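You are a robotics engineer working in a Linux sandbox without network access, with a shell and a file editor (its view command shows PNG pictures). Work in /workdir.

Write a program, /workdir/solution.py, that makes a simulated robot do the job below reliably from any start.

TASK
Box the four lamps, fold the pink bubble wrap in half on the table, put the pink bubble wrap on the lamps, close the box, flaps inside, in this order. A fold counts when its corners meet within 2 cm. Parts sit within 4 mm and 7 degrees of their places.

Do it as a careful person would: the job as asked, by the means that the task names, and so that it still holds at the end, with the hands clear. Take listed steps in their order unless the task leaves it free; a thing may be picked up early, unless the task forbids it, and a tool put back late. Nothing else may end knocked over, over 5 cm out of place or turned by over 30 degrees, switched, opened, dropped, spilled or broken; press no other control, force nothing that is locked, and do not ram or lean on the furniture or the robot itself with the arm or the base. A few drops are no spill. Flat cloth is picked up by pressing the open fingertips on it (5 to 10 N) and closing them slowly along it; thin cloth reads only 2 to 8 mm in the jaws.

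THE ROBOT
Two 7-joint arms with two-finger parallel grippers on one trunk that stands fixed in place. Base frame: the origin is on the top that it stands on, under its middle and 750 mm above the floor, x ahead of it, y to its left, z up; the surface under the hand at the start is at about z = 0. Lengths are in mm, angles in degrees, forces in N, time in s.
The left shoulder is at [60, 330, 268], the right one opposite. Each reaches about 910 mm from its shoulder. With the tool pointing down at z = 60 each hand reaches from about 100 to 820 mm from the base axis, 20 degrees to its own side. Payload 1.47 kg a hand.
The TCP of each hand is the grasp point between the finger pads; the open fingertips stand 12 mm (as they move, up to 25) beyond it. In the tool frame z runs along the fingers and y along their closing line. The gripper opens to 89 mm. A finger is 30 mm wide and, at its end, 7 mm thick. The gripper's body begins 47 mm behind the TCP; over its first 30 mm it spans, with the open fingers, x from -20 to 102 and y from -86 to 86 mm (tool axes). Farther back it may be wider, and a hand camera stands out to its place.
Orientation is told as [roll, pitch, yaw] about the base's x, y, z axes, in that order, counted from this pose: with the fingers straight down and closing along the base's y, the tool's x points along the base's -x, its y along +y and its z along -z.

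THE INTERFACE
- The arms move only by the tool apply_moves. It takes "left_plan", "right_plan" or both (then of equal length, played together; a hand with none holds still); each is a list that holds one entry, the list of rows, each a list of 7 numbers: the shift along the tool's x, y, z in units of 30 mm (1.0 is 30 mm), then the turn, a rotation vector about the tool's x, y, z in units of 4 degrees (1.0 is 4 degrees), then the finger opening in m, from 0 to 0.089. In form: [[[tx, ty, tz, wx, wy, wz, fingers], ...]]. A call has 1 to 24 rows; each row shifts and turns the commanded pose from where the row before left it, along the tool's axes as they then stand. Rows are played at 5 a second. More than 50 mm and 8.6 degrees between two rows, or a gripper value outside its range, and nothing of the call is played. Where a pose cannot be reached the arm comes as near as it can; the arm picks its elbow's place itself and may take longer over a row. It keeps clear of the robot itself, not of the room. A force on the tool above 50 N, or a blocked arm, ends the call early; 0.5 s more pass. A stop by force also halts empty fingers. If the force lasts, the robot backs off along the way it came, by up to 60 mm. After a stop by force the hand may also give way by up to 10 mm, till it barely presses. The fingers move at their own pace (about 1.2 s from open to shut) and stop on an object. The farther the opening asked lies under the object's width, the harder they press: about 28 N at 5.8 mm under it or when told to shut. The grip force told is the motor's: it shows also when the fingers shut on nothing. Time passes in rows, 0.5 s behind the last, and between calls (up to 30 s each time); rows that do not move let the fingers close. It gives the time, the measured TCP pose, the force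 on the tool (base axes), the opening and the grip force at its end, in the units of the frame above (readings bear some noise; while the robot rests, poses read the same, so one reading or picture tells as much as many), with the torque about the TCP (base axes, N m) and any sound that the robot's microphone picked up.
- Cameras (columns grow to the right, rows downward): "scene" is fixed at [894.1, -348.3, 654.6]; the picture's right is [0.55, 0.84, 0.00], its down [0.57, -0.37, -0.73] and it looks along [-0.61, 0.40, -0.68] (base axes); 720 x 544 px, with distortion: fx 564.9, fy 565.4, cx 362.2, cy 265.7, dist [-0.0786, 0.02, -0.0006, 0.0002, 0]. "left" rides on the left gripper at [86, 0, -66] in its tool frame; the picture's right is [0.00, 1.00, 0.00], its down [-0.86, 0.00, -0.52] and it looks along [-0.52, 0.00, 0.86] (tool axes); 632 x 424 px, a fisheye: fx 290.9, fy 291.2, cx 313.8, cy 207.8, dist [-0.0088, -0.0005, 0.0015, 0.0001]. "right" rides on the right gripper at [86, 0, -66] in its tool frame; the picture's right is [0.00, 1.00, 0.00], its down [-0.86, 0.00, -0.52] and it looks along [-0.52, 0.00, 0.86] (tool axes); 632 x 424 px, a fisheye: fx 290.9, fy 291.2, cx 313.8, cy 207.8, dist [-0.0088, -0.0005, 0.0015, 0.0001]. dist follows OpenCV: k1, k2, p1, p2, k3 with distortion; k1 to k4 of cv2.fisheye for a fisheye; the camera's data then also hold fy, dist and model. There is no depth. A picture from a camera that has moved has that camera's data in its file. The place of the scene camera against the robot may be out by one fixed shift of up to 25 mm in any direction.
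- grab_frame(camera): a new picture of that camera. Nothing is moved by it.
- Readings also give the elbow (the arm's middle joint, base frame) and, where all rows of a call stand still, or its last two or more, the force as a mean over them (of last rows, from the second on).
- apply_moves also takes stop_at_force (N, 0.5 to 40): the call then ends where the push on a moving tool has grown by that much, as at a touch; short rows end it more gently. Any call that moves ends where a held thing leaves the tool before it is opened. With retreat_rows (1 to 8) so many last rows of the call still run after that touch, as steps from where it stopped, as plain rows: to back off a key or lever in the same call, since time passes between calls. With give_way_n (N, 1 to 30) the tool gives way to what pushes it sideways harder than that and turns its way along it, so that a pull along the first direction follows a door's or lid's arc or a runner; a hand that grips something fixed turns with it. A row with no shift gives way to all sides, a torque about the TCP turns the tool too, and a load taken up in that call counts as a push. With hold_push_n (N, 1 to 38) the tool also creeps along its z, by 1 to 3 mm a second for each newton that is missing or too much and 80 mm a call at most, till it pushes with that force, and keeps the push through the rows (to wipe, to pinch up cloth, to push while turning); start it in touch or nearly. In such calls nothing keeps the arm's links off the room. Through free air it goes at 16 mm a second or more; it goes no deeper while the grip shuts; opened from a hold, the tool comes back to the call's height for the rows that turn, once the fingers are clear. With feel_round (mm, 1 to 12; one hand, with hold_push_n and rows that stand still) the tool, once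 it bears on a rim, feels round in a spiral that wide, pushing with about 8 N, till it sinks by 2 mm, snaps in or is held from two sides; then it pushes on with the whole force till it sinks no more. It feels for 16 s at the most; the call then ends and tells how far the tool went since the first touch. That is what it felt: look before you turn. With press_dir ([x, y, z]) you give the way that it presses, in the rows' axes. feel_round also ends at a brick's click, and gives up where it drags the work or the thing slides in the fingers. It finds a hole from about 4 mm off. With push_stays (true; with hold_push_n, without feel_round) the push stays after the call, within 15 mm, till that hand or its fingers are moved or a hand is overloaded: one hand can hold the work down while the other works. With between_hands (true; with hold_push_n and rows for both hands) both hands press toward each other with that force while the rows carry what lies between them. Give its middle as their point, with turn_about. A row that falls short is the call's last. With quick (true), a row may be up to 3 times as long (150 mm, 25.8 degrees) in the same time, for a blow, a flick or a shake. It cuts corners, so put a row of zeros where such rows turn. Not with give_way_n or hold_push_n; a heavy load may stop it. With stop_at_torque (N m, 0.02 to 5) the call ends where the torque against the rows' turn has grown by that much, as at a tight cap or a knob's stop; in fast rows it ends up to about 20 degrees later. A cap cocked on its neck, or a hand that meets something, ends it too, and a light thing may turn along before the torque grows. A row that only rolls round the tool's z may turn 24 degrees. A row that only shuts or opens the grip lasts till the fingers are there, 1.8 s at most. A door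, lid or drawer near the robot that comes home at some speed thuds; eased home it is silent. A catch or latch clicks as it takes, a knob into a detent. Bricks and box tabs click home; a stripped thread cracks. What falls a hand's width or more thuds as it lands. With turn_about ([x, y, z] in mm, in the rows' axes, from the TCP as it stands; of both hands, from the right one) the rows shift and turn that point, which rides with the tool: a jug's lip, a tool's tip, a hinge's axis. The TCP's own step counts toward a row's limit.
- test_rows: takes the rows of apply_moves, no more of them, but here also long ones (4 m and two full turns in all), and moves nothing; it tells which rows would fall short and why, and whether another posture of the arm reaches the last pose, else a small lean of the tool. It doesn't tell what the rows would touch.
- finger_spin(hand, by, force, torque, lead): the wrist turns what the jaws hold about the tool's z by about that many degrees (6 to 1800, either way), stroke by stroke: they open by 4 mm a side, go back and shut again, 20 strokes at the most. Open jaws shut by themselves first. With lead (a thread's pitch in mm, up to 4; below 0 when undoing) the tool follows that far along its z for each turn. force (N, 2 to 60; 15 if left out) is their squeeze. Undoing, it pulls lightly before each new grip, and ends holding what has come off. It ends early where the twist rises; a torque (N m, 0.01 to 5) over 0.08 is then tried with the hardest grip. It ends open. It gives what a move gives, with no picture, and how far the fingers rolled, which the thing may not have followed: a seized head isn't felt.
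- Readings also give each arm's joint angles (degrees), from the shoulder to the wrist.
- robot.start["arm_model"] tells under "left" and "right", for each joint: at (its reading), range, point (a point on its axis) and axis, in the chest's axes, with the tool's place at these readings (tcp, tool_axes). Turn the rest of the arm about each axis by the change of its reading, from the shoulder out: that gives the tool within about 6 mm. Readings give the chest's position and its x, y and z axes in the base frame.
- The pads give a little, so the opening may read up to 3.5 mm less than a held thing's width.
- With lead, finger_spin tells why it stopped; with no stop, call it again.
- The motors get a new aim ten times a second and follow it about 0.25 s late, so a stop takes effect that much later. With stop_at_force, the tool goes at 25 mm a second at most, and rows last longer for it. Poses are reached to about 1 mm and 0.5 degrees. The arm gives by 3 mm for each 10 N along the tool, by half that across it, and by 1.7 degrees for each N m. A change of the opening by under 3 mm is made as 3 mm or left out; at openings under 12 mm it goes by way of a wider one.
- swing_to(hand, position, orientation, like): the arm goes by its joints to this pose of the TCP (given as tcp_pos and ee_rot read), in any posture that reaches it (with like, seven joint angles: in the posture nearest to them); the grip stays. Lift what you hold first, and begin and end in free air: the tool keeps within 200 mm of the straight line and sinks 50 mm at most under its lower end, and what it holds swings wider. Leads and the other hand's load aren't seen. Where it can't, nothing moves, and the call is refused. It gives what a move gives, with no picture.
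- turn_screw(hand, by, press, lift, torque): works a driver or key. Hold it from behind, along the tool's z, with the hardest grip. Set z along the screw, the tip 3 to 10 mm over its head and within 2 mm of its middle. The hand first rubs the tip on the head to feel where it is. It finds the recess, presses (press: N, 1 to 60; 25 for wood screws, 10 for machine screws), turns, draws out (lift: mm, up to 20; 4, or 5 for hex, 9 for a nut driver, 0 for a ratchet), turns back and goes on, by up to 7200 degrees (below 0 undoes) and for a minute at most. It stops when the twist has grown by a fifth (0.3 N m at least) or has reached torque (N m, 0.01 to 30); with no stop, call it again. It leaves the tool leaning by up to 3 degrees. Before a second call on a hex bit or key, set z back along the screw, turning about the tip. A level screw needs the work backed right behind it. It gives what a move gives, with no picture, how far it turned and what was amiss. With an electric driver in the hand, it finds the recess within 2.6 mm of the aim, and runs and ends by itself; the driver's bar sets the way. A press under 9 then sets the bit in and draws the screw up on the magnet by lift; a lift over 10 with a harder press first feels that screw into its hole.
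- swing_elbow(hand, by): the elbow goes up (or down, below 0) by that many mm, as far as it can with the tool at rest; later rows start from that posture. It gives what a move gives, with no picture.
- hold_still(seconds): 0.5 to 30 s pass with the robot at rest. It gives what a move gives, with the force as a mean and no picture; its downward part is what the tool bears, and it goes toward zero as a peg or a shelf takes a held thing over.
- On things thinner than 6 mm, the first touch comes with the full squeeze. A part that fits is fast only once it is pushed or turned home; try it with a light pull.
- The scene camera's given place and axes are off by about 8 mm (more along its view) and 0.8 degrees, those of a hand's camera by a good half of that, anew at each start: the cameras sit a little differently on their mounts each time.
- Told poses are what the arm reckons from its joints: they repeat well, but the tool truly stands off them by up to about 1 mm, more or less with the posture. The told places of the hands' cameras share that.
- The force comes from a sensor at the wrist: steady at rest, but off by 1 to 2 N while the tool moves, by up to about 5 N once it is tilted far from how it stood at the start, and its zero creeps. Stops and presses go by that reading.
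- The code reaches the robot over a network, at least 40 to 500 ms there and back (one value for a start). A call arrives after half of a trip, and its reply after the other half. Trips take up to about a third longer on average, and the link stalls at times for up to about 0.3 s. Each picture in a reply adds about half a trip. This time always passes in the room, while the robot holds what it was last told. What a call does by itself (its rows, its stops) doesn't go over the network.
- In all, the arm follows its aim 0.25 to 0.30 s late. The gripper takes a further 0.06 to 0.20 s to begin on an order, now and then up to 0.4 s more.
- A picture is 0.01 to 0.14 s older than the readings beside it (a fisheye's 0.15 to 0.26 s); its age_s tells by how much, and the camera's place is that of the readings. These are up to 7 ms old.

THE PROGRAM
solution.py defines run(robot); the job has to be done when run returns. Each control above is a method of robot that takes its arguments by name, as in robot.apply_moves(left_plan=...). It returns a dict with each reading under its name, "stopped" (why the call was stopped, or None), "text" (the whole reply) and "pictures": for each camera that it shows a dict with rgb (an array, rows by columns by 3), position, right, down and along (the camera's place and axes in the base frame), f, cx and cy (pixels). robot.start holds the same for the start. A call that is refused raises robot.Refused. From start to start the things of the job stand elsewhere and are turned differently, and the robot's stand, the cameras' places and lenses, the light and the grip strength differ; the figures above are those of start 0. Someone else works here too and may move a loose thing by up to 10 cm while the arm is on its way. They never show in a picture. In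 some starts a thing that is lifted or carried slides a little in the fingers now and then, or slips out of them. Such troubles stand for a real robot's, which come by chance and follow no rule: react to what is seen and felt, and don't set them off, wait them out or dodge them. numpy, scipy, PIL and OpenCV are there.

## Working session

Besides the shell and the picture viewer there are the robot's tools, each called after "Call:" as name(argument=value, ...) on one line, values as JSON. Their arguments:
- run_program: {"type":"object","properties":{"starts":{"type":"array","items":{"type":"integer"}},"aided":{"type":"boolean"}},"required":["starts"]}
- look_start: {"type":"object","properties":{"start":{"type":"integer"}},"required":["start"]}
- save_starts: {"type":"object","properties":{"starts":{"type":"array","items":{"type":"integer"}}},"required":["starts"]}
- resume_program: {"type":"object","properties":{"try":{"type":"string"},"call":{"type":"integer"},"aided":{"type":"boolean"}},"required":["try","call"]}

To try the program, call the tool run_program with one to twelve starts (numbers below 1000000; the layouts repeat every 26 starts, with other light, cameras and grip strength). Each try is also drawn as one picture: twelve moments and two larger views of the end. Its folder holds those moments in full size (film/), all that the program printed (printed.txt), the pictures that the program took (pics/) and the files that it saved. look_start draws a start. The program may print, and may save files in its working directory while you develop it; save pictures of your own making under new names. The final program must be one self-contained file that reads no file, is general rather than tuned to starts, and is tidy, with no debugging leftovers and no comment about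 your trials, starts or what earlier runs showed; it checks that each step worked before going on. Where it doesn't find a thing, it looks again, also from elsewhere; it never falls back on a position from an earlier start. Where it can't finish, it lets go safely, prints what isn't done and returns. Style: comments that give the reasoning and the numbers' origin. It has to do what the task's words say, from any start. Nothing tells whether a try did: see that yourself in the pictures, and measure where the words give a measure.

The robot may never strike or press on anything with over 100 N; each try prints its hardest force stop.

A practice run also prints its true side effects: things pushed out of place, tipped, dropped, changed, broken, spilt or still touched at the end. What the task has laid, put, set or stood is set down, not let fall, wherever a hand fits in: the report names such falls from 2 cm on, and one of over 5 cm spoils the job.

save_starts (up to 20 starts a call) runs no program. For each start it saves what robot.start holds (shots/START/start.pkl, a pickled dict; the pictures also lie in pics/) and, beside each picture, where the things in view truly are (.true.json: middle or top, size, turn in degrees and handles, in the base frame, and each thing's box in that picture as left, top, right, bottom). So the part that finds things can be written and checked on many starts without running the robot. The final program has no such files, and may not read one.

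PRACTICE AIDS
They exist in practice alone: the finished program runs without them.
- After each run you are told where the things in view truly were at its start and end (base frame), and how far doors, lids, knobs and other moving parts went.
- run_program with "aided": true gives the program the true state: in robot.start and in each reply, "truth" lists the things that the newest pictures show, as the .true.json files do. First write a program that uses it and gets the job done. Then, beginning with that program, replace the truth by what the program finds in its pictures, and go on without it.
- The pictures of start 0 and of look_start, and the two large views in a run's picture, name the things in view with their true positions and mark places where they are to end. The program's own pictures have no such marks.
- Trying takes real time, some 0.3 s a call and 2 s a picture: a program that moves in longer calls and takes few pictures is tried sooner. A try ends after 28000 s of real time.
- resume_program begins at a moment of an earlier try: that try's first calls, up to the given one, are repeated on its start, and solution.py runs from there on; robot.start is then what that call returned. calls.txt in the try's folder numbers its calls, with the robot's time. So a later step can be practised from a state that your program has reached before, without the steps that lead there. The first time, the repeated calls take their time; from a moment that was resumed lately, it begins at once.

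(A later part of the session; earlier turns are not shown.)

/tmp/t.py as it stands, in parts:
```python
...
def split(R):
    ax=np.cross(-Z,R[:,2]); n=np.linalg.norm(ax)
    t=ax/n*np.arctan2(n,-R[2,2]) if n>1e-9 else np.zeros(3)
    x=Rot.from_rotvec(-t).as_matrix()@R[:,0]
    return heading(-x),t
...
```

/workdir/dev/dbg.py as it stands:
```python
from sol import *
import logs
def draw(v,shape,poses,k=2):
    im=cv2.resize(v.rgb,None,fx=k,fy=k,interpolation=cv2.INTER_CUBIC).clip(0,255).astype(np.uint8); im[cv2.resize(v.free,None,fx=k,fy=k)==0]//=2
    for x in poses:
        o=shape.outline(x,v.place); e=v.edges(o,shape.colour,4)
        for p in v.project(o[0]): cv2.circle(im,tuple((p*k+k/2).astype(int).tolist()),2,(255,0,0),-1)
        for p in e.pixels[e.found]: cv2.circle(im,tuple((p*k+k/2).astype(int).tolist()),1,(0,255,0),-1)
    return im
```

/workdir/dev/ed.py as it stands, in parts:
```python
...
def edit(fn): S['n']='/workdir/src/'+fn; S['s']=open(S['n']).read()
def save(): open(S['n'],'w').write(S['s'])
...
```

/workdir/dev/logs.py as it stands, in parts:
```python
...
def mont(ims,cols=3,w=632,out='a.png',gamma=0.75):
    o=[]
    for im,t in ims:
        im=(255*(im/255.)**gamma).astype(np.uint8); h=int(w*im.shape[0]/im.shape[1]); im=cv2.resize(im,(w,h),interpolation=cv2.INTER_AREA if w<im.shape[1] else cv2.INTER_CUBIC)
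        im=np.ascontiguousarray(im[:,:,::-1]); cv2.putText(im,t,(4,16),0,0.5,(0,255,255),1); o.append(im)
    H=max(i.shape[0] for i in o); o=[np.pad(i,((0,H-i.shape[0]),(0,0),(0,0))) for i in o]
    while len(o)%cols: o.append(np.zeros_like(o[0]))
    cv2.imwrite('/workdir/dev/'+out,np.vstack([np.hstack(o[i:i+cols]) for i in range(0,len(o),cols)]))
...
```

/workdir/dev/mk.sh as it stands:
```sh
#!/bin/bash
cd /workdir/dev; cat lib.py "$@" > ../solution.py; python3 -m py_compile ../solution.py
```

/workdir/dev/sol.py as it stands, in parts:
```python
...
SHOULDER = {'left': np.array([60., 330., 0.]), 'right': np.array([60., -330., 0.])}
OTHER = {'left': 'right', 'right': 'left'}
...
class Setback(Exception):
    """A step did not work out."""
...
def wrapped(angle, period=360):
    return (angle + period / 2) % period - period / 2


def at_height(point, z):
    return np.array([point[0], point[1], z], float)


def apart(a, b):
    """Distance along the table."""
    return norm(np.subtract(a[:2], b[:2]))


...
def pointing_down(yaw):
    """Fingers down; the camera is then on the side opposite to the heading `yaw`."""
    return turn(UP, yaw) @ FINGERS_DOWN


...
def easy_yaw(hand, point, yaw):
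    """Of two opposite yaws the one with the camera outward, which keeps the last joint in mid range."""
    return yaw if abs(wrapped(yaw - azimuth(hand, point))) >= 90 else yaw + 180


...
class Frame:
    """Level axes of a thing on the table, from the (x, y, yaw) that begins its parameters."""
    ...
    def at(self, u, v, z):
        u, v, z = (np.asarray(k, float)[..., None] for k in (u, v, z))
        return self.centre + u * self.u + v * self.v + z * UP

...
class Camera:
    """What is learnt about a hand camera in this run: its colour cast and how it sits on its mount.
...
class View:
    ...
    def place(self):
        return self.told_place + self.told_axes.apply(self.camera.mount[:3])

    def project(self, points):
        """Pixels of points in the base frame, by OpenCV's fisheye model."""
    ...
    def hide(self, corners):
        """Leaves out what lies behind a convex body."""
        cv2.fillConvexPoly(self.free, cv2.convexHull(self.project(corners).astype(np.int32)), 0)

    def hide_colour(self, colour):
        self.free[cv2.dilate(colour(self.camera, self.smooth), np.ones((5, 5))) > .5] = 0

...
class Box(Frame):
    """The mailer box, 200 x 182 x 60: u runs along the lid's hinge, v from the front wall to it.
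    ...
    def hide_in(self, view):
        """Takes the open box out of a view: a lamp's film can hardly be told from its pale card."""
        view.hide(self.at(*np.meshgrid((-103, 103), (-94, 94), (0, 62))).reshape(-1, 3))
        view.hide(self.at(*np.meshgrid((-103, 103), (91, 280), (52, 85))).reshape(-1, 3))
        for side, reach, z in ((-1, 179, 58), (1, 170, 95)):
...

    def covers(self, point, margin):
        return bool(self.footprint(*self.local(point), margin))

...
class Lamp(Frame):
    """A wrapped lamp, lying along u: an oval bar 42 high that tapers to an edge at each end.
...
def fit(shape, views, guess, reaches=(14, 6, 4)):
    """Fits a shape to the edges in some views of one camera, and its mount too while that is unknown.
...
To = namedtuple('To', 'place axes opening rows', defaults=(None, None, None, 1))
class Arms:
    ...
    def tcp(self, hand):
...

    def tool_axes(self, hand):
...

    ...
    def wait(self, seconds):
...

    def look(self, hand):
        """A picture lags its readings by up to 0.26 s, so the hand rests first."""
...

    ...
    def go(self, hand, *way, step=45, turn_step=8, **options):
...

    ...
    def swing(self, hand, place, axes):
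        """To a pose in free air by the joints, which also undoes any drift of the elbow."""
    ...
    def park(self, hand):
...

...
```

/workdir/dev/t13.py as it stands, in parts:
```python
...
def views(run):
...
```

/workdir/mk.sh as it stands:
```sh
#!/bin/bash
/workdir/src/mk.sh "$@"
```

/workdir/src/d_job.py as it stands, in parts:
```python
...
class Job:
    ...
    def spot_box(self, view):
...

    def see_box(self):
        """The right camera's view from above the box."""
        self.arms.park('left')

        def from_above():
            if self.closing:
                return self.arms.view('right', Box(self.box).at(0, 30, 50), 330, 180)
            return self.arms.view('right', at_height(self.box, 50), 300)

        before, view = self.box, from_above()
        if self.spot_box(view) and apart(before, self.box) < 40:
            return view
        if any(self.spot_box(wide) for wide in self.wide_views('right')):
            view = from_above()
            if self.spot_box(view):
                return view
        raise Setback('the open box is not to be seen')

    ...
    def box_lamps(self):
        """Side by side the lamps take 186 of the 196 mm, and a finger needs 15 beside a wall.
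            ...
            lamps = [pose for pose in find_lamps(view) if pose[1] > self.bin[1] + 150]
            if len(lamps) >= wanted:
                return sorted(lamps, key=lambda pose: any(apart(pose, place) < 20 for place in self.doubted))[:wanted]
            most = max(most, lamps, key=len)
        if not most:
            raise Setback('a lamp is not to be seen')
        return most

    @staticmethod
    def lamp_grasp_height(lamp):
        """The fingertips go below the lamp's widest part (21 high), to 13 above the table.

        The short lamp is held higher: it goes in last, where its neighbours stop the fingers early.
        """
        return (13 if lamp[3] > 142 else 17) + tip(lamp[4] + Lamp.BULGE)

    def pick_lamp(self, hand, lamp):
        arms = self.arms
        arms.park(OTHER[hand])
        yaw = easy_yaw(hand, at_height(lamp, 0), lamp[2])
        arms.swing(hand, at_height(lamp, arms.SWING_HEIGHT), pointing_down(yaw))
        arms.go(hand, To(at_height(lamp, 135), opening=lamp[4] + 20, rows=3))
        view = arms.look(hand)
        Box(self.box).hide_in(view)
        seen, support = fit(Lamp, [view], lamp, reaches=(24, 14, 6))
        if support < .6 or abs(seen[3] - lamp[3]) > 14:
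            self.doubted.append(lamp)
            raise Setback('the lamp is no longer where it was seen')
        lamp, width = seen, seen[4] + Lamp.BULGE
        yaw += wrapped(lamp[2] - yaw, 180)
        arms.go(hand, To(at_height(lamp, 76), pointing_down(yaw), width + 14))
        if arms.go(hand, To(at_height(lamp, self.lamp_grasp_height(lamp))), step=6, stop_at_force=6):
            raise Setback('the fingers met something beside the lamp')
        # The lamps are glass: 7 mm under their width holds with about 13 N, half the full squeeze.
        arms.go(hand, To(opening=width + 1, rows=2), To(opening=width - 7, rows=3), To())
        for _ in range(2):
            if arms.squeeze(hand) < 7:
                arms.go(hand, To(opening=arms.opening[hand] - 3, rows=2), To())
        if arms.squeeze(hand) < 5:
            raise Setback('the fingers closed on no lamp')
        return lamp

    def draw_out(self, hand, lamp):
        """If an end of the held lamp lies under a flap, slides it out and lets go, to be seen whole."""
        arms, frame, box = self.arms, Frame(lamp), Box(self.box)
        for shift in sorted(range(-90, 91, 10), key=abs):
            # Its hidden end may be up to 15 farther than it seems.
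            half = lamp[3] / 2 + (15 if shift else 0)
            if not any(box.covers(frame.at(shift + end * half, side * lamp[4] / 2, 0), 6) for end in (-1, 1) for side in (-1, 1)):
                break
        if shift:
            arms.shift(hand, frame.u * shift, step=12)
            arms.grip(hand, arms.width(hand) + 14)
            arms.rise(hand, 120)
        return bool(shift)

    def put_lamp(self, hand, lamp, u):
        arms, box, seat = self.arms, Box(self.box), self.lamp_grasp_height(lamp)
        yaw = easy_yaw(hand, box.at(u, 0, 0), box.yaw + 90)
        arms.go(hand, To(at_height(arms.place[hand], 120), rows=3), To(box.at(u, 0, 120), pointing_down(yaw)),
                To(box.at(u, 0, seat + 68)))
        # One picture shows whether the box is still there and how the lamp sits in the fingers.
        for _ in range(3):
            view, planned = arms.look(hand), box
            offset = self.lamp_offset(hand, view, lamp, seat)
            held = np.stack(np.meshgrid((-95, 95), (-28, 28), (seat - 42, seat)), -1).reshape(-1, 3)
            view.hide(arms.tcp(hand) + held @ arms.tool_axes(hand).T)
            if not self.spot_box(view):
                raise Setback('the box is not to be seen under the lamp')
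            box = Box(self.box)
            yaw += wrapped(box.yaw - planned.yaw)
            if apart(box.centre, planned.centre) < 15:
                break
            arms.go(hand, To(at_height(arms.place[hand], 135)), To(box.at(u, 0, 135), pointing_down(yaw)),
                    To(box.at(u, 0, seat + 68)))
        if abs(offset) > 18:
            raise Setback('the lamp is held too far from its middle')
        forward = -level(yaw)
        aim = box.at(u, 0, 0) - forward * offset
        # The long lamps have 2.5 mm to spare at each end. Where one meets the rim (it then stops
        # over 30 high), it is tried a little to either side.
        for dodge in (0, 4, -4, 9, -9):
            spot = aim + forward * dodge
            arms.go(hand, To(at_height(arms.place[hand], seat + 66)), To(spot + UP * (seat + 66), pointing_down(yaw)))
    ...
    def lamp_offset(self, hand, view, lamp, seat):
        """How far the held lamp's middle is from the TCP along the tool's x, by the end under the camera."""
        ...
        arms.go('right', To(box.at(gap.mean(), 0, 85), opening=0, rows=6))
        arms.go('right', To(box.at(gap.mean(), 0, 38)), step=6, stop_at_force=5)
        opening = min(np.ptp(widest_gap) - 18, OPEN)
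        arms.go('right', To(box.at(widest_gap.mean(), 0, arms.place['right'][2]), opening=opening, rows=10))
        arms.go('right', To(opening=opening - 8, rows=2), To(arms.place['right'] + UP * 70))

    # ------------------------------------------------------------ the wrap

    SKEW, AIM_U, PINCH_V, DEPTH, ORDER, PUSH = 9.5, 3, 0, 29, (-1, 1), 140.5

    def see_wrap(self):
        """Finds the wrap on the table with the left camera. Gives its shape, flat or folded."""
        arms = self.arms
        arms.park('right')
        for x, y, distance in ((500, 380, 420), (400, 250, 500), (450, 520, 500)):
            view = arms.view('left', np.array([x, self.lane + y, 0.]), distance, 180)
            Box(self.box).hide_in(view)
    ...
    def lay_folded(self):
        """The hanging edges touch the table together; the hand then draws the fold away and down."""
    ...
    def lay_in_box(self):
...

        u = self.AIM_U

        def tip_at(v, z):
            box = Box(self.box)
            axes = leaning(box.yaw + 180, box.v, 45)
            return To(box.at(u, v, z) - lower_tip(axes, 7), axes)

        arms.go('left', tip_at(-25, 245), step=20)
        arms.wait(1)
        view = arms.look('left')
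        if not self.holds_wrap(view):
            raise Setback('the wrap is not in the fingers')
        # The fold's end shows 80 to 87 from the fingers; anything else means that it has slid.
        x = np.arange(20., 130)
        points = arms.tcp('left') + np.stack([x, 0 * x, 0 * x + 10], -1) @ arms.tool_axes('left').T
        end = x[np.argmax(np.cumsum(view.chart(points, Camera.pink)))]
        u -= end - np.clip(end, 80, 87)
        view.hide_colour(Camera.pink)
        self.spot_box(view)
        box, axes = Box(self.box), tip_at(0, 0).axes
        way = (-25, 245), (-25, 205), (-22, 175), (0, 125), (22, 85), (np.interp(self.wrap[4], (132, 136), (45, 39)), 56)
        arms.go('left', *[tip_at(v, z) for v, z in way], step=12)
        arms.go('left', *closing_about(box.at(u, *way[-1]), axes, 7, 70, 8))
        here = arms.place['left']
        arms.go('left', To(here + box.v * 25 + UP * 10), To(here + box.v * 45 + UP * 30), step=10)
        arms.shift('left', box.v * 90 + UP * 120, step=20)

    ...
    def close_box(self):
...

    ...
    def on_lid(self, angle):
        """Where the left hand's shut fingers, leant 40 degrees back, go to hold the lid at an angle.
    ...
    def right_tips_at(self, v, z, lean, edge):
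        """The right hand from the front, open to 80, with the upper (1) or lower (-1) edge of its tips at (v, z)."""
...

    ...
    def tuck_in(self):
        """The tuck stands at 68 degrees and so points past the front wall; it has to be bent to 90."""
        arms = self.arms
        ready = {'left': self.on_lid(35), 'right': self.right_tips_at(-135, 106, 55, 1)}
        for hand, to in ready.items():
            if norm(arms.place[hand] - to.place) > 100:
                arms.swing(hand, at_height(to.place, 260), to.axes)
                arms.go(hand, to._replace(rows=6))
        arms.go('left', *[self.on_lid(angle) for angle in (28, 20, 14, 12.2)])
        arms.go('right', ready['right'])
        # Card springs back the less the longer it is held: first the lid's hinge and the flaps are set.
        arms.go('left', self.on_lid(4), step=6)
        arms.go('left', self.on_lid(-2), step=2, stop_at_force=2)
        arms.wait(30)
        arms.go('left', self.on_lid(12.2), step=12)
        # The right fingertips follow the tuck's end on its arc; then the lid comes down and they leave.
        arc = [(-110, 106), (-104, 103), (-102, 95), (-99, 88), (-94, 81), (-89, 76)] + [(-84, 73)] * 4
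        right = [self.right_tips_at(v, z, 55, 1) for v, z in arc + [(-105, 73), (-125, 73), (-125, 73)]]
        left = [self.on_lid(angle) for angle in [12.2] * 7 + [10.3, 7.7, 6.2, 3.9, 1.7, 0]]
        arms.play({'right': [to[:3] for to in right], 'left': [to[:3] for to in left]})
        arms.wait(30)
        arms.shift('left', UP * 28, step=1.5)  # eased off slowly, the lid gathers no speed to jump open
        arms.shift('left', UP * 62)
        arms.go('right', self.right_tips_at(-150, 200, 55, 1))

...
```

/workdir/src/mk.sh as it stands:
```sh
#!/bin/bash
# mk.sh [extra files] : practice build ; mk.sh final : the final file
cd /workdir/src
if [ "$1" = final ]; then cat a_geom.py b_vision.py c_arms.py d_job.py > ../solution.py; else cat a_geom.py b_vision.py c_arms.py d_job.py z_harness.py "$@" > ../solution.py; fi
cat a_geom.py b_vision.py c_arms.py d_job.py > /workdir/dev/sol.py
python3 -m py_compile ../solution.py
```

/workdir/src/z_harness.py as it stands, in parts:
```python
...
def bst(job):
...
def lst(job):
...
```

```bash
cd /workdir/src; cat ../dev/ed.py; PYTHONPATH=../dev python3 - <<'E'
import re
s=open('d_job.py').read()
def rep(a,b):
    global s
    assert s.count(a)==1,(s.count(a),a); s=s.replace(a,b)
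def between(a,b,new):
    global s
    i=s.index(a); j=s.index(b,i); s=s[:i]+new+s[j:]

rep('''    def see_box(self):
''','''    def box_stayed(self, view):
        """A close look past a held thing shows too little to find the box, but enough to confirm it."""
        pose, support = fit(Box, [view], self.box)
        stayed = support > .3 and apart(pose, self.box) < 7
        if stayed:
            self.box = pose
        return stayed

    def see_box(self):
''')
between('    def pick_lamp(', '        # The lamps are glass', '''    @staticmethod
    def crowding(hand, point):
        """How much too near the other arm a point is: a wrist is kept 190 from the other shoulder."""
        return max(0, 200 - apart(point, SHOULDER[OTHER[hand]]))

    def pick_lamp(self, hand, lamp):
        """Grips a lamp, by its middle if the hand can get there. Gives it as seen from close by."""
        arms = self.arms

        def grasp(z):
            points = [Frame(lamp).at(u, 0, z) for u in sorted(range(-50, 51, 10), key=abs)]
            return min(points, key=lambda point: self.crowding(hand, point))

        arms.park(OTHER[hand])
        yaw = easy_yaw(hand, grasp(0), lamp[2])
        arms.swing(hand, grasp(arms.SWING_HEIGHT), pointing_down(yaw))
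        arms.go(hand, To(grasp(135), opening=lamp[4] + 20, rows=3))
        view = arms.look(hand)
        Box(self.box).hide_in(view)
        seen, support = fit(Lamp, [view], lamp, reaches=(24, 14, 6))
        if support < .6 or abs(seen[3] - lamp[3]) > 14:
            self.doubted.append(lamp)
            raise Setback('the lamp is no longer where it was seen')
        lamp, width = seen, seen[4] + Lamp.BULGE
        yaw += wrapped(lamp[2] - yaw, 180)
        arms.go(hand, To(grasp(76), pointing_down(yaw), width + 14))
        if arms.go(hand, To(grasp(self.lamp_grasp_height(lamp))), step=6, stop_at_force=6):
            raise Setback('the fingers met something beside the lamp')
''')
between('    def draw_out(', '        if shift:\n', '''    def draw_out(self, hand, lamp):
        """If the held lamp lies partly under a flap or too near the other arm, slides it out and lets go."""
        arms, frame, box = self.arms, Frame(lamp), Box(self.box)
        for shift in sorted(range(-90, 91, 10), key=abs):
            margin = 15 if shift else 0  # a hidden end may be that much farther than it seems
            corners = [frame.at(shift + end * (lamp[3] / 2 + margin), side * lamp[4] / 2, 0) for end in (-1, 1) for side in (-1, 1)]
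            crowded = any(self.crowding(hand, frame.at(shift + end * margin, 0, 0)) for end in (-1, 1))
            if not crowded and not any(box.covers(corner, 6) for corner in corners):
                break
''')
between('    def put_lamp(', '        if abs(offset) > 18', '''    def put_lamp(self, hand, lamp, u):
        arms, box, seat = self.arms, Box(self.box), self.lamp_grasp_height(lamp)
        yaw = easy_yaw(hand, box.at(u, 0, 0), box.yaw + 90)
        over_box = To(box.at(u, 0, 120), pointing_down(yaw)), To(box.at(u, 0, seat + 68))

        def past_lamp(view):
            held = np.stack(np.meshgrid((-95, 95), (-28, 28), (seat - 42, seat)), -1).reshape(-1, 3)
            view.hide(arms.tcp(hand) + held @ arms.tool_axes(hand).T)
            return view

        arms.go(hand, To(at_height(arms.place[hand], 120), rows=3), *over_box)
        # One picture shows how the lamp sits in the fingers and whether the box is still there.
        view = arms.look(hand)
        offset = self.lamp_offset(hand, view, lamp, seat)
        if not self.box_stayed(past_lamp(view)):
            if not self.box_stayed(past_lamp(arms.view(hand, box.at(0, 0, 50), 330))):
                raise Setback('the box is no longer where it was seen')
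            arms.go(hand, *over_box)
        yaw, box = yaw + wrapped(self.box[2] - box.yaw), Box(self.box)
''')
rep('''        arms.go('left', tip_at(-25, 245), step=20)
        arms.wait(1)
''','''        over_table = To(arms.place['left'])
        arms.go('left', tip_at(-25, 245), step=20)
        arms.wait(1)
''')
rep('''        self.spot_box(view)
        box, axes = Box(self.box), tip_at(0, 0).axes
''','''        if not self.box_stayed(view):
            arms.go('left', over_table, step=20)
            found = self.spot_box(arms.view('right', at_height(self.box, 50), 380))
            arms.park('right')
            if not found:
                self.lay_folded()
                raise Setback('the box is no longer where it was seen')
        box, axes = Box(self.box), tip_at(0, 0).axes
''')
rep('''ready = {'left': self.on_lid(35), 'right': self.right_tips_at(-135, 106, 55, 1)}''','''ready = {'right': self.right_tips_at(-135, 106, 55, 1), 'left': self.on_lid(35)}''')
open('d_job.py','w').write(s)
E
cd ../dev; python3 - <<'E'
import sys; sys.path.insert(0,'.')
from t13 import *
import glob,os
D=[]
for d in sorted(glob.glob('../runs/05[1-3]_*')):
    try:
        for e,v in views(os.path.basename(d)):
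            if e['tag']=='lay_in_box' and e['xt'] is not None:
                v.hide_colour(Camera.pink); x,s=fit(Box,[v],e['xt']); D.append(x[:3]-e['xt'][:3])
    except Exception as ex: pass
D=np.array(D); print(D.mean(0),D.std(0),len(D))
E
```

```text
S={}
def edit(fn): S['n']='/workdir/src/'+fn; S['s']=open(S['n']).read()
def save(): open(S['n'],'w').write(S['s'])
def rep(a,b):
    assert S['s'].count(a)==1,(S['s'].count(a),a)
    S['s']=S['s'].replace(a,b)
def between(a,b,new):
    s=S['s']; i=s.index(a); j=s.index(b,i); S['s']=s[:i]+new+s[j:]
[-1.56 -1.25 -0.03] [1.28 1.48 0.22] 22
```

```bash
cd /workdir; python3 - <<'E'
import glob,re,numpy as np
A=[];B=[];O=[]
for f in glob.glob('runs/05[1-3]_*/notes.txt')+glob.glob('runs/04[69]_*/notes.txt'):
    L=open(f).read().split('\n'); on=False
    for l in L:
        if l.startswith('get_ready'): on=True
        if 'box_lamps' in l: on=False
        m=re.search(r'boxerr \[(.*?)\]',l)
        if on and m and 'see_box' in l: A.append(np.array(m[1].split(),float))
        if on and m and 'lamp_offset' in l: B.append(np.array(m[1].split(),float))
A=np.array(A); print(len(A),A.mean(0),A.std(0),np.abs(A).max(0))
E
cd dev; python3 - <<'E'
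from t13 import *
import glob,os
D=[]
for d in sorted(glob.glob('../runs/05[1-3]_*')):
    try:
        for e,v in views(os.path.basename(d)):
            if e['tag']=='put_lamp' and e['xt'] is not None:
                seat=35
                held = np.stack(np.meshgrid((-95, 95), (-28, 28), (seat - 42, seat)), -1).reshape(-1, 3)
                v.hide(e['p'] + held @ e['R'].T); x,s=fit(Box,[v],e['xt']); D.append(x[:3]-e['xt'][:3])
    except Exception as ex: pass
D=np.array(D); print(D.mean(0),D.std(0),np.abs(D).max(0),len(D))
E
```

```text
196 [-0.21836735  0.02397959 -0.08877551] [0.60454856 0.63042461 0.3300843 ] [1.5 1.5 1. ]
[-0.99  0.14 -0.01] [0.7  0.72 0.31] [2.49 1.95 0.85] 99
```

```bash
cd /workdir/src; PYTHONPATH=../dev python3 - <<'E'
from ed import *
edit('d_job.py')
rep('''        stayed = support > .3 and apart(pose, self.box) < 7
        if stayed:
            self.box = pose
        return stayed
''','''        return support > .3 and apart(pose, self.box) < 6
''')
rep('''        yaw, box = yaw + wrapped(self.box[2] - box.yaw), Box(self.box)
''','')
rep("np.interp(self.wrap[4], (132, 136), (45, 39)), 56)","self.LAY_V, 56)")
rep("SKEW, AIM_U, PINCH_V, DEPTH, ORDER, PUSH = 9.5, 3, 0, 29, (-1, 1), 140.5","SKEW, AIM_U, PINCH_V, DEPTH, ORDER, PUSH, LAY_V = 9.5, 2, 0, 29, (-1, 1), 140.5, 39")
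save()
E
cat > ../x/p2.py <<'E'
def body(job):
    if '872' in NAME:
        job.box_lamps(); print(lst(job))
    else:
        job.close_box(); print(bst(job))
E
python3 res.py ../x/p2.py 053_start872:65 053_start899:301
```

```text
053_start872:65 65 pick_lamp 98.9
053_start899:301 301 close_box 539.9
```

Call:
resume_program(try="053_start872", call=65, aided=true)

```text
start 872: the program ran to its end; ended at 307 s after 124 calls; force stops 0; side effects: none; picture: runs/055_start872/film.png
truly, at the start (base frame, mm): mailer box middle [317.0, -157.0, 30.0], turned -15.0 degrees; long wrapped lamp middle [218.0, 254.0, 21.0], turned -88.0 degrees; short wrapped lamp middle [310.0, 180.0, 21.0], turned -88.0 degrees; long wrapped lamp middle [331.0, 112.0, 21.0], turned -95.0 degrees; long wrapped lamp middle [286.0, 28.0, 21.0], turned -86.0 degrees; pink bubble wrap middle [540.0, 115.0, 2.0], its own corners [[458.0, 270.0, 2.0], [458.0, -40.0, 3.0], [622.0, -40.0, 2.0], [623.0, 270.0, 2.0]], 100% lying open; table top [350.0, 50.0, 0.0], turned -90.0 degrees; lamps top [317.0, -157.0, 45.0], turned -15.0 degrees; mailer box tuck flap middle [385.0, 107.0, 74.0], turned to 68.0 degrees (shut 90.0, open 0.0); mailer box right flap middle [446.0, -189.0, 76.0], turned to 152.1 degrees (shut 0.0, open 180.0); mailer box lid middle [362.0, 17.0, 60.0], turned to 180.9 degrees (shut 0.0, open 180.0); white weighing tray middle [295.0, 358.0, 13.0], turned -90.0 degrees; mailer box left flap middle [185.0, -121.0, 58.0], turned to 180.1 degrees (shut 0.0, open 180.0); green pass sticker middle [350.0, 458.0, 1.0], turned -70.0 degrees; marker pen middle [460.0, 470.0, 9.0], turned -70.0 degrees; green pass sticker middle [300.0, 455.0, 1.0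], turned -80.0 degrees
truly, at the end (base frame, mm): mailer box middle [497.0, -191.0, 30.0], turned -90.0 degrees; long wrapped lamp middle [495.0, -263.0, 24.0], turned -90.0 degrees; short wrapped lamp middle [495.0, -172.0, 24.0], turned -93.0 degrees; long wrapped lamp middle [496.0, -218.0, 24.0], turned -93.0 degrees; long wrapped lamp middle [497.0, -119.0, 24.0], turned -86.0 degrees; pink bubble wrap middle [556.0, 117.0, 2.0], its own corners [[446.0, 254.0, 2.0], [505.0, -51.0, 3.0], [667.0, -19.0, 2.0], [607.0, 285.0, 2.0]], 100% lying open; table top [350.0, 50.0, 0.0], turned -90.0 degrees; lamps top [497.0, -191.0, 45.0], turned -90.0 degrees; mailer box right flap middle [500.0, -324.0, 76.0], turned to 152.4 degrees (shut 0.0, open 180.0); mailer box left flap middle [498.0, -54.0, 58.0], turned to 180.4 degrees (shut 0.0, open 180.0); parcel scale tare button middle [238.0, 591.0, 19.0], slid to -0.0 (shut 0.0, open 2.0); mailer box lid middle [676.0, -190.0, 53.0], turned to 185.5 degrees (shut 0.0, open 180.0); parcel scale middle [345.0, 665.0, 9.0], turned -90.0 degrees; green pass sticker middle [250.0, 451.0, 1.0], turned -90.0 degrees; green pass sticker middle [300.0, 455.0, 1.0], turned -80.0 degrees; sticker sheet middle [300.0, 455.0, 0.0], turned -86.0 degrees
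truly, parts that move: mailer box tuck flap turns from 90 (shut) to 0 (open) degrees: 68 at the start, 67.9 to 68 on the way, 67.9 at the end; mailer box right flap turns from 0 (shut) to 180 (open) degrees: 152.1 at the start, 152.1 to 152.4 on the way, 152.4 at the end; mailer box lid turns from 0 (shut) to 180 (open) degrees: 180.9 at the start, 180.9 to 185.5 on the way, 185.5 at the end; mailer box left flap turns from 0 (shut) to 180 (open) degrees: 180.1 at the start, 180.1 to 180.4 on the way, 180.4 at the end; parcel scale tare button slides from 0 (shut) to 2 (open) mm: -0 at the start, -0 to -0 on the way, -0 at the end
053_start872:65
170(72,-2,24) 134(-19,-2,24) 171(27,-1,24) 158(-72,0,24)
```

Call:
resume_program(try="053_start899", call=301, aided=true)

```text
start 899: the program ran to its end; ended at 637 s after 25 calls; force stops 0; side effects: none; picture: runs/056_start899/film.png
truly, at the start (base frame, mm): mailer box middle [344.0, -232.0, 30.0], turned -17.0 degrees; long wrapped lamp middle [304.0, 208.0, 21.0], turned -90.0 degrees; short wrapped lamp middle [327.0, 140.0, 21.0], turned -89.0 degrees; long wrapped lamp middle [338.0, 63.0, 21.0], turned -87.0 degrees; long wrapped lamp middle [220.0, -49.0, 21.0], turned -73.0 degrees; pink bubble wrap middle [540.0, 65.0, 2.0], its own corners [[458.0, 220.0, 2.0], [457.0, -90.0, 3.0], [622.0, -90.0, 2.0], [623.0, 220.0, 2.0]], 100% lying open; lamps top [344.0, -232.0, 45.0], turned -17.0 degrees; mailer box lid middle [398.0, -61.0, 60.0], turned to 180.9 degrees (shut 0.0, open 180.0); mailer box right flap middle [471.0, -270.0, 76.0], turned to 152.1 degrees (shut 0.0, open 180.0); mailer box tuck flap middle [425.0, 29.0, 74.0], turned to 68.0 degrees (shut 90.0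, open 0.0); mailer box left flap middle [214.0, -189.0, 58.0], turned to 180.1 degrees (shut 0.0, open 180.0); white weighing tray middle [295.0, 308.0, 13.0], turned -90.0 degrees; marker pen middle [460.0, 420.0, 9.0], turned -70.0 degrees; green pass sticker middle [350.0, 408.0, 1.0], turned -70.0 degrees; green pass sticker middle [300.0, 405.0, 1.0], turned -80.0 degrees; sticker sheet middle [300.0, 405.0, 0.0], turned -86.0 degrees
truly, at the end (base frame, mm): mailer box middle [475.0, -84.0, 30.0], turned -4.0 degrees; long wrapped lamp middle [546.0, -90.0, 24.0], turned -2.0 degrees; short wrapped lamp middle [456.0, -86.0, 24.0], turned -7.0 degrees; long wrapped lamp middle [503.0, -89.0, 24.0], turned -5.0 degrees; long wrapped lamp middle [402.0, -79.0, 24.0], turned -1.0 degrees; pink bubble wrap middle [474.0, -62.0, 49.0], its own corners [[382.0, -114.0, 46.0], [391.0, -130.0, 49.0], [556.0, -125.0, 50.0], [544.0, -146.0, 46.0]], 48% lying open; table top [350.0, 0.0, 0.0], turned -90.0 degrees; lamps top [475.0, -84.0, 45.0], turned -4.0 degrees; mailer box left flap middle [412.0, -77.0, 59.0], turned to 1.0 degrees (shut 0.0, open 180.0); mailer box lid middle [475.0, -82.0, 62.0], turned to 0.1 degrees (shut 0.0, open 180.0); mailer box right flap middle [537.0, -86.0, 59.0], turned to 1.0 degrees (shut 0.0, open 180.0); mailer box tuck flap middle [468.0, -170.0, 46.0], turned to 87.2 degrees (shut 90.0, open 0.0); parcel scale tare button middle [238.0, 541.0, 19.0], slid to -0.0 (shut 0.0, open 2.0); parcel scale middle [345.0, 615.0, 9.0], turned -90.0 degrees; green pass sticker middle [250.0, 401.0, 1.0], turned -90.0 degrees; green pass sticker middle [300.0, 405.0, 1.0], turned -80.0 degrees
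truly, parts that move: mailer box lid turns from 0 (shut) to 180 (open) degrees: 180.9 at the start, 0.1 to 185.6 on the way, 0.1 at the end; mailer box right flap turns from 0 (shut) to 180 (open) degrees: 152.1 at the start, -0 to 152.7 on the way, 1 at the end; mailer box tuck flap turns from 90 (shut) to 0 (open) degrees: 68 at the start, 0 to 87.2 on the way, 87.2 at the end; mailer box left flap turns from 0 (shut) to 180 (open) degrees: 180.1 at the start, -0 to 180.7 on the way, 1 at the end; parcel scale tare button slides from 0 (shut) to 2 (open) mm: -0 at the start, -0 to -0 on the way, -0 at the end; print key slides from 0 (shut) to 3 (open) mm: -0 at the start, -0 to -0 on the way, -0 at the end
053_start899:301
boxerr [-0.  -0.6 -0.3] le1 li0 ri1 tu87
```

```bash
cd /workdir; cat dev/sm.sh; for b in 046 049 051 052; do echo $b; dev/sm.sh $b; done; cat x/v2.py; cat dev/t28.py; python3 dev/t28.py 053
```

```text
#!/bin/bash
# summary of the wrap's state through the runs of one batch
cd /workdir/runs
for d in $1_*; do echo -n "${d#*_} $(grep VARY $d/notes.txt | cut -c6-) "; python3 - $d <<'P'
import sys,re
o=[];last=None
for l in open(sys.argv[1]+'/notes.txt'):
    k=l.split()[0]; m=re.search(r'dx(\S+) dy(\S+) rot(\S+) gaps (\d+) (\d+)(?: in box c(\S+) yaw(\S+))?',l)
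    if 'SETBACK' in l and l.startswith('  '+k): o.append('!'+l.split('SETBACK')[1].strip()[:40])
    if m and k in('see_fold','lay_in_box','fold_flaps','tuck_in'):
        t='%s %s %s g%d'%(m[1],m[2],m[3],max(int(m[4]),int(m[5])))
        if k=='see_fold':
            if t==last: continue
            last=t; t='V%.0f '%float(re.search(r'\[(.*?)\]',l)[1].split()[4])+t
        if k in('lay_in_box','tuck_in'): t+=' c%s y%s'%(m[6],m[7])
        if k=='tuck_in': t+=' '+' '.join(re.findall(r'(?:li|tu)\d+',l))
        o.append(t)
print(' | '.join(o))
P
done
046
start11  
start13  
start18  
start24  
start5  
start7  
049
start13  V135 -6 -8 +8 g14 | -4 +2 +15 g13 c(5,3) y-1 | -2 +5 +20 g17 | -2 +2 +21 g15 c(4,11) y0 li0 tu87
start17  V136 -2 -8 +9 g13 | V131 -2 +2 +11 g10 | -1 -2 +14 g9 c(6,0) y-1 | -0 +4 +18 g15 | +1 +2 +21 g15 c(4,5) y0 li1 tu88
start19  V135 -8 -8 +7 g15 | -12 -4 +9 g16 c(1,2) y-3 | -8 +4 +16 g16 | -6 +1 +20 g14 c(0,6) y-3 li0 tu88
start21  V132 -5 +8 +13 g17 | -4 +2 +17 g14 c(3,-5) y-4 | -5 +9 +20 g21 | -3 +6 +22 g19 c(-2,0) y-3 li0 tu87
start23  V133 -6 +7 +12 g16 | -5 +2 +13 g11 c(3,-5) y-4 | -4 +7 +16 g18 | -4 +4 +17 g15 c(-4,-1) y-4 li0 tu88
start25  V136 -4 -8 +11 g15 | V132 -2 +9 +14 g17 | +2 +10 +23 g22 c(7,1) y-3 | -6 +8 +15 g19 | -5 +6 +17 g17 c(-1,5) y-1 li0 tu88
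start3  V134 -3 +8 +12 g16 | +2 +12 +21 g23 c(7,-2) y-4 | -6 +11 +14 g21 | -6 +8 +12 g17 c(1,0) y-1 li0 tu87
start7  V139 -3 -10 +11 g16 | V133 -3 +3 +12 g12 | -2 +2 +11 g10 c(7,0) y0 | -6 +7 +14 g16 | -4 +8 +19 g19 c(2,6) y0 li0 tu87
051
start3  -7 +14 +13 g23 | -8 +10 +11 g20 c(-3,-1) y-1 li0 tu87
052
start305 10.0 29.0 -1 V138 -10 -10 +3 g16 | -6 -7 +12 g15 c(4,-6) y-2 | -5 +0 +17 g13 | -2 -3 +22 g15 c(3,0) y0 li1 tu88
start332 10.0 29.0 -1 V136 -4 -7 +10 g13 | -4 +1 +14 g11 c(4,-6) y-2 | -2 +6 +19 g17 | -3 +2 +19 g14 c(4,0) y0 li0 tu87
start359 12.0 24.0 -1 V135 -15 -3 +0 g17 | -7 -5 +8 g12 c(4,-6) y-1 | -4 -3 +16 g12 | -2 -8 +21 g19 c(4,-1) y-2 li0 tu87
start386 10.0 29.0 1 V137 -11 -10 +3 g17 | -9 -5 +10 g14 c(2,-5) y-3 | +1 +2 +24 g15 | +0 -3 +22 g15 c(5,-5) y-2 li0 tu88
start413 12.0 24.0 -1 V137 -15 -12 +0 g20 | -6 +1 +12 g11 c(4,2) y0 | -3 +7 +18 g18 | -0 +4 +24 g18 c(2,7) y0 li0 tu87
start440 12.0 29.0 1 V133 -24 +4 -9 g26 | -10 -4 +5 g13 c(3,-11) y0 | -6 +0 +12 g11 | -5 -4 +14 g13 c(4,-9) y-2 li0 tu88
start467 10.0 29.0 1 V132 -8 +7 +10 g16 | -8 +2 +11 g13 c(3,-8) y-3 | +3 +6 +28 g21 | +2 +2 +27 g21 c(4,-8) y-4 li0 tu87
start494 10.0 29.0 1 V138 -11 -8 +2 g15 | -6 -6 +11 g13 c(4,-8) y-2 | -0 +2 +21 g14 | -0 -2 +20 g12 c(4,-10) y-3 li0 tu88
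start521 10.0 29.0 -1 V131 -2 +4 +14 g13 | -1 -3 +16 g11 c(5,-14) y-2 | -3 +4 +19 g16 | -2 +2 +19 g14 c(-1,-9) y0 li1 tu88
start548 12.0 29.0 -1 V137 -9 -10 +5 g16 | -10 -6 +11 g15 c(2,-7) y-2 | -3 +2 +21 g15 | -2 +0 +23 g14 c(2,0) y-2 li0 tu88
start575 12.0 29.0 -1 V138 -15 -10 +1 g19 | -9 -12 +7 g19 c(3,-6) y0 | -2 -6 +17 g15 | -2 -10 +22 g21 c(3,1) y0 li1 tu88
start602 10.0 29.0 -1 V131 -7 +6 +9 g14 | -4 +1 +16 g12 c(5,-15) y-3 | -4 +5 +18 g17 | -2 +2 +18 g15 c(-2,-11) y-2 li0 tu88
def vary(robot):
    rng = np.random.default_rng(int(abs(robot.start['left_tcp_pos'][0])*10+abs(robot.start['right_tcp_pos'][1])*10+robot.start['pictures']['scene']['f']*100))
    Job.SKEW, Job.DEPTH, Job.ORDER = float(rng.choice([10, 12])), float(rng.choice([24, 29])), [(-1, 1), (1, -1)][rng.integers(2)]; say('VARY', Job.SKEW, Job.DEPTH, Job.ORDER[0])
from t13 import *
import glob,os,re,pickle,sys
def st(C):
    ex=unit(C[3]-C[0]); ey=np.cross(UP,ex); a,b,c,e=(C[1]-C[0])@ex,(C[1]-C[0])@ey,(C[2]-C[3])@ex,(C[2]-C[3])@ey
    return '%+3.0f %+3.0f %+3.0f'%((a+c)/2,(b+e)/2,e-b)
for d in sorted(glob.glob('../runs/'+sys.argv[1]+'_*')):
    if not os.path.exists(d+'/log.pkl'): continue
    o=os.path.basename(d).ljust(14); prev=None; done=0
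    for e in pickle.load(open(d+'/log.pkl','rb')):
        w=e['truth'].get('pink bubble wrap')
        if not w: continue
        C=np.array(w['own_corners'],float); t=e['p']+e['R'][:,2]*24; L=np.linalg.norm(C-t,axis=1)
        if e['tag']=='pinch_middle' and w['top_z']>100 or e['tag']=='lay_in_box': o+=' | hand %s bottom-top %+.1f skew %+.1f'%(L.round().astype(int),(L[0]+L[3]-L[1]-L[2])/2,(L[1]-L[2]-L[0]+L[3])/2)
        elif e['tag']=='pinch_middle': o+=' off %+.1f'%(w['centre'][1]-0)*0
        if e['tag']=='see_fold' and st(C)!=prev: prev=st(C); o+=' | T '+prev
        if e['tag']=='see_box' and 'hand' in o.split('| T')[-1] and '| T' in o and not done: o+=' | B '+st(C); done=1
    print(o)
```

```bash
cd /workdir/src; ./mk.sh; cd ../dev; python3 - <<'E'
from t13 import *
ims=[]
for r in ('053_start710','053_start926','053_start683'):
    got=set()
    for e,v in views(r):
        w=e['truth'].get('pink bubble wrap')
        k='fold' if e['tag']=='see_fold' else 'box' if e['tag']=='see_box' and 'cover_lamps' in e['stack'] and w['top_z']>70 else None
        if k and k not in got:
            got.add(k); C=np.array(w['own_corners'],float); c=v.project(C.mean(0)+[0,40,0]).astype(int)
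            im=v.rgb.copy(); x0,y0=max(0,c[0]-130),max(0,c[1]-130); crop=cv2.resize(im[y0:y0+260,x0:x0+260],None,fx=2.4,fy=2.4,interpolation=cv2.INTER_CUBIC).clip(0,255).astype(np.uint8)
            for p in v.project(C): cv2.circle(crop,tuple(((p-(x0,y0)+.5)*2.4).astype(int).tolist()),2,(0,255,0),-1)
            ims.append((crop,r+' '+k))
logs.mont(ims[0::2]+ims[1::2],3,620)
E
```

```text
(no output)
```

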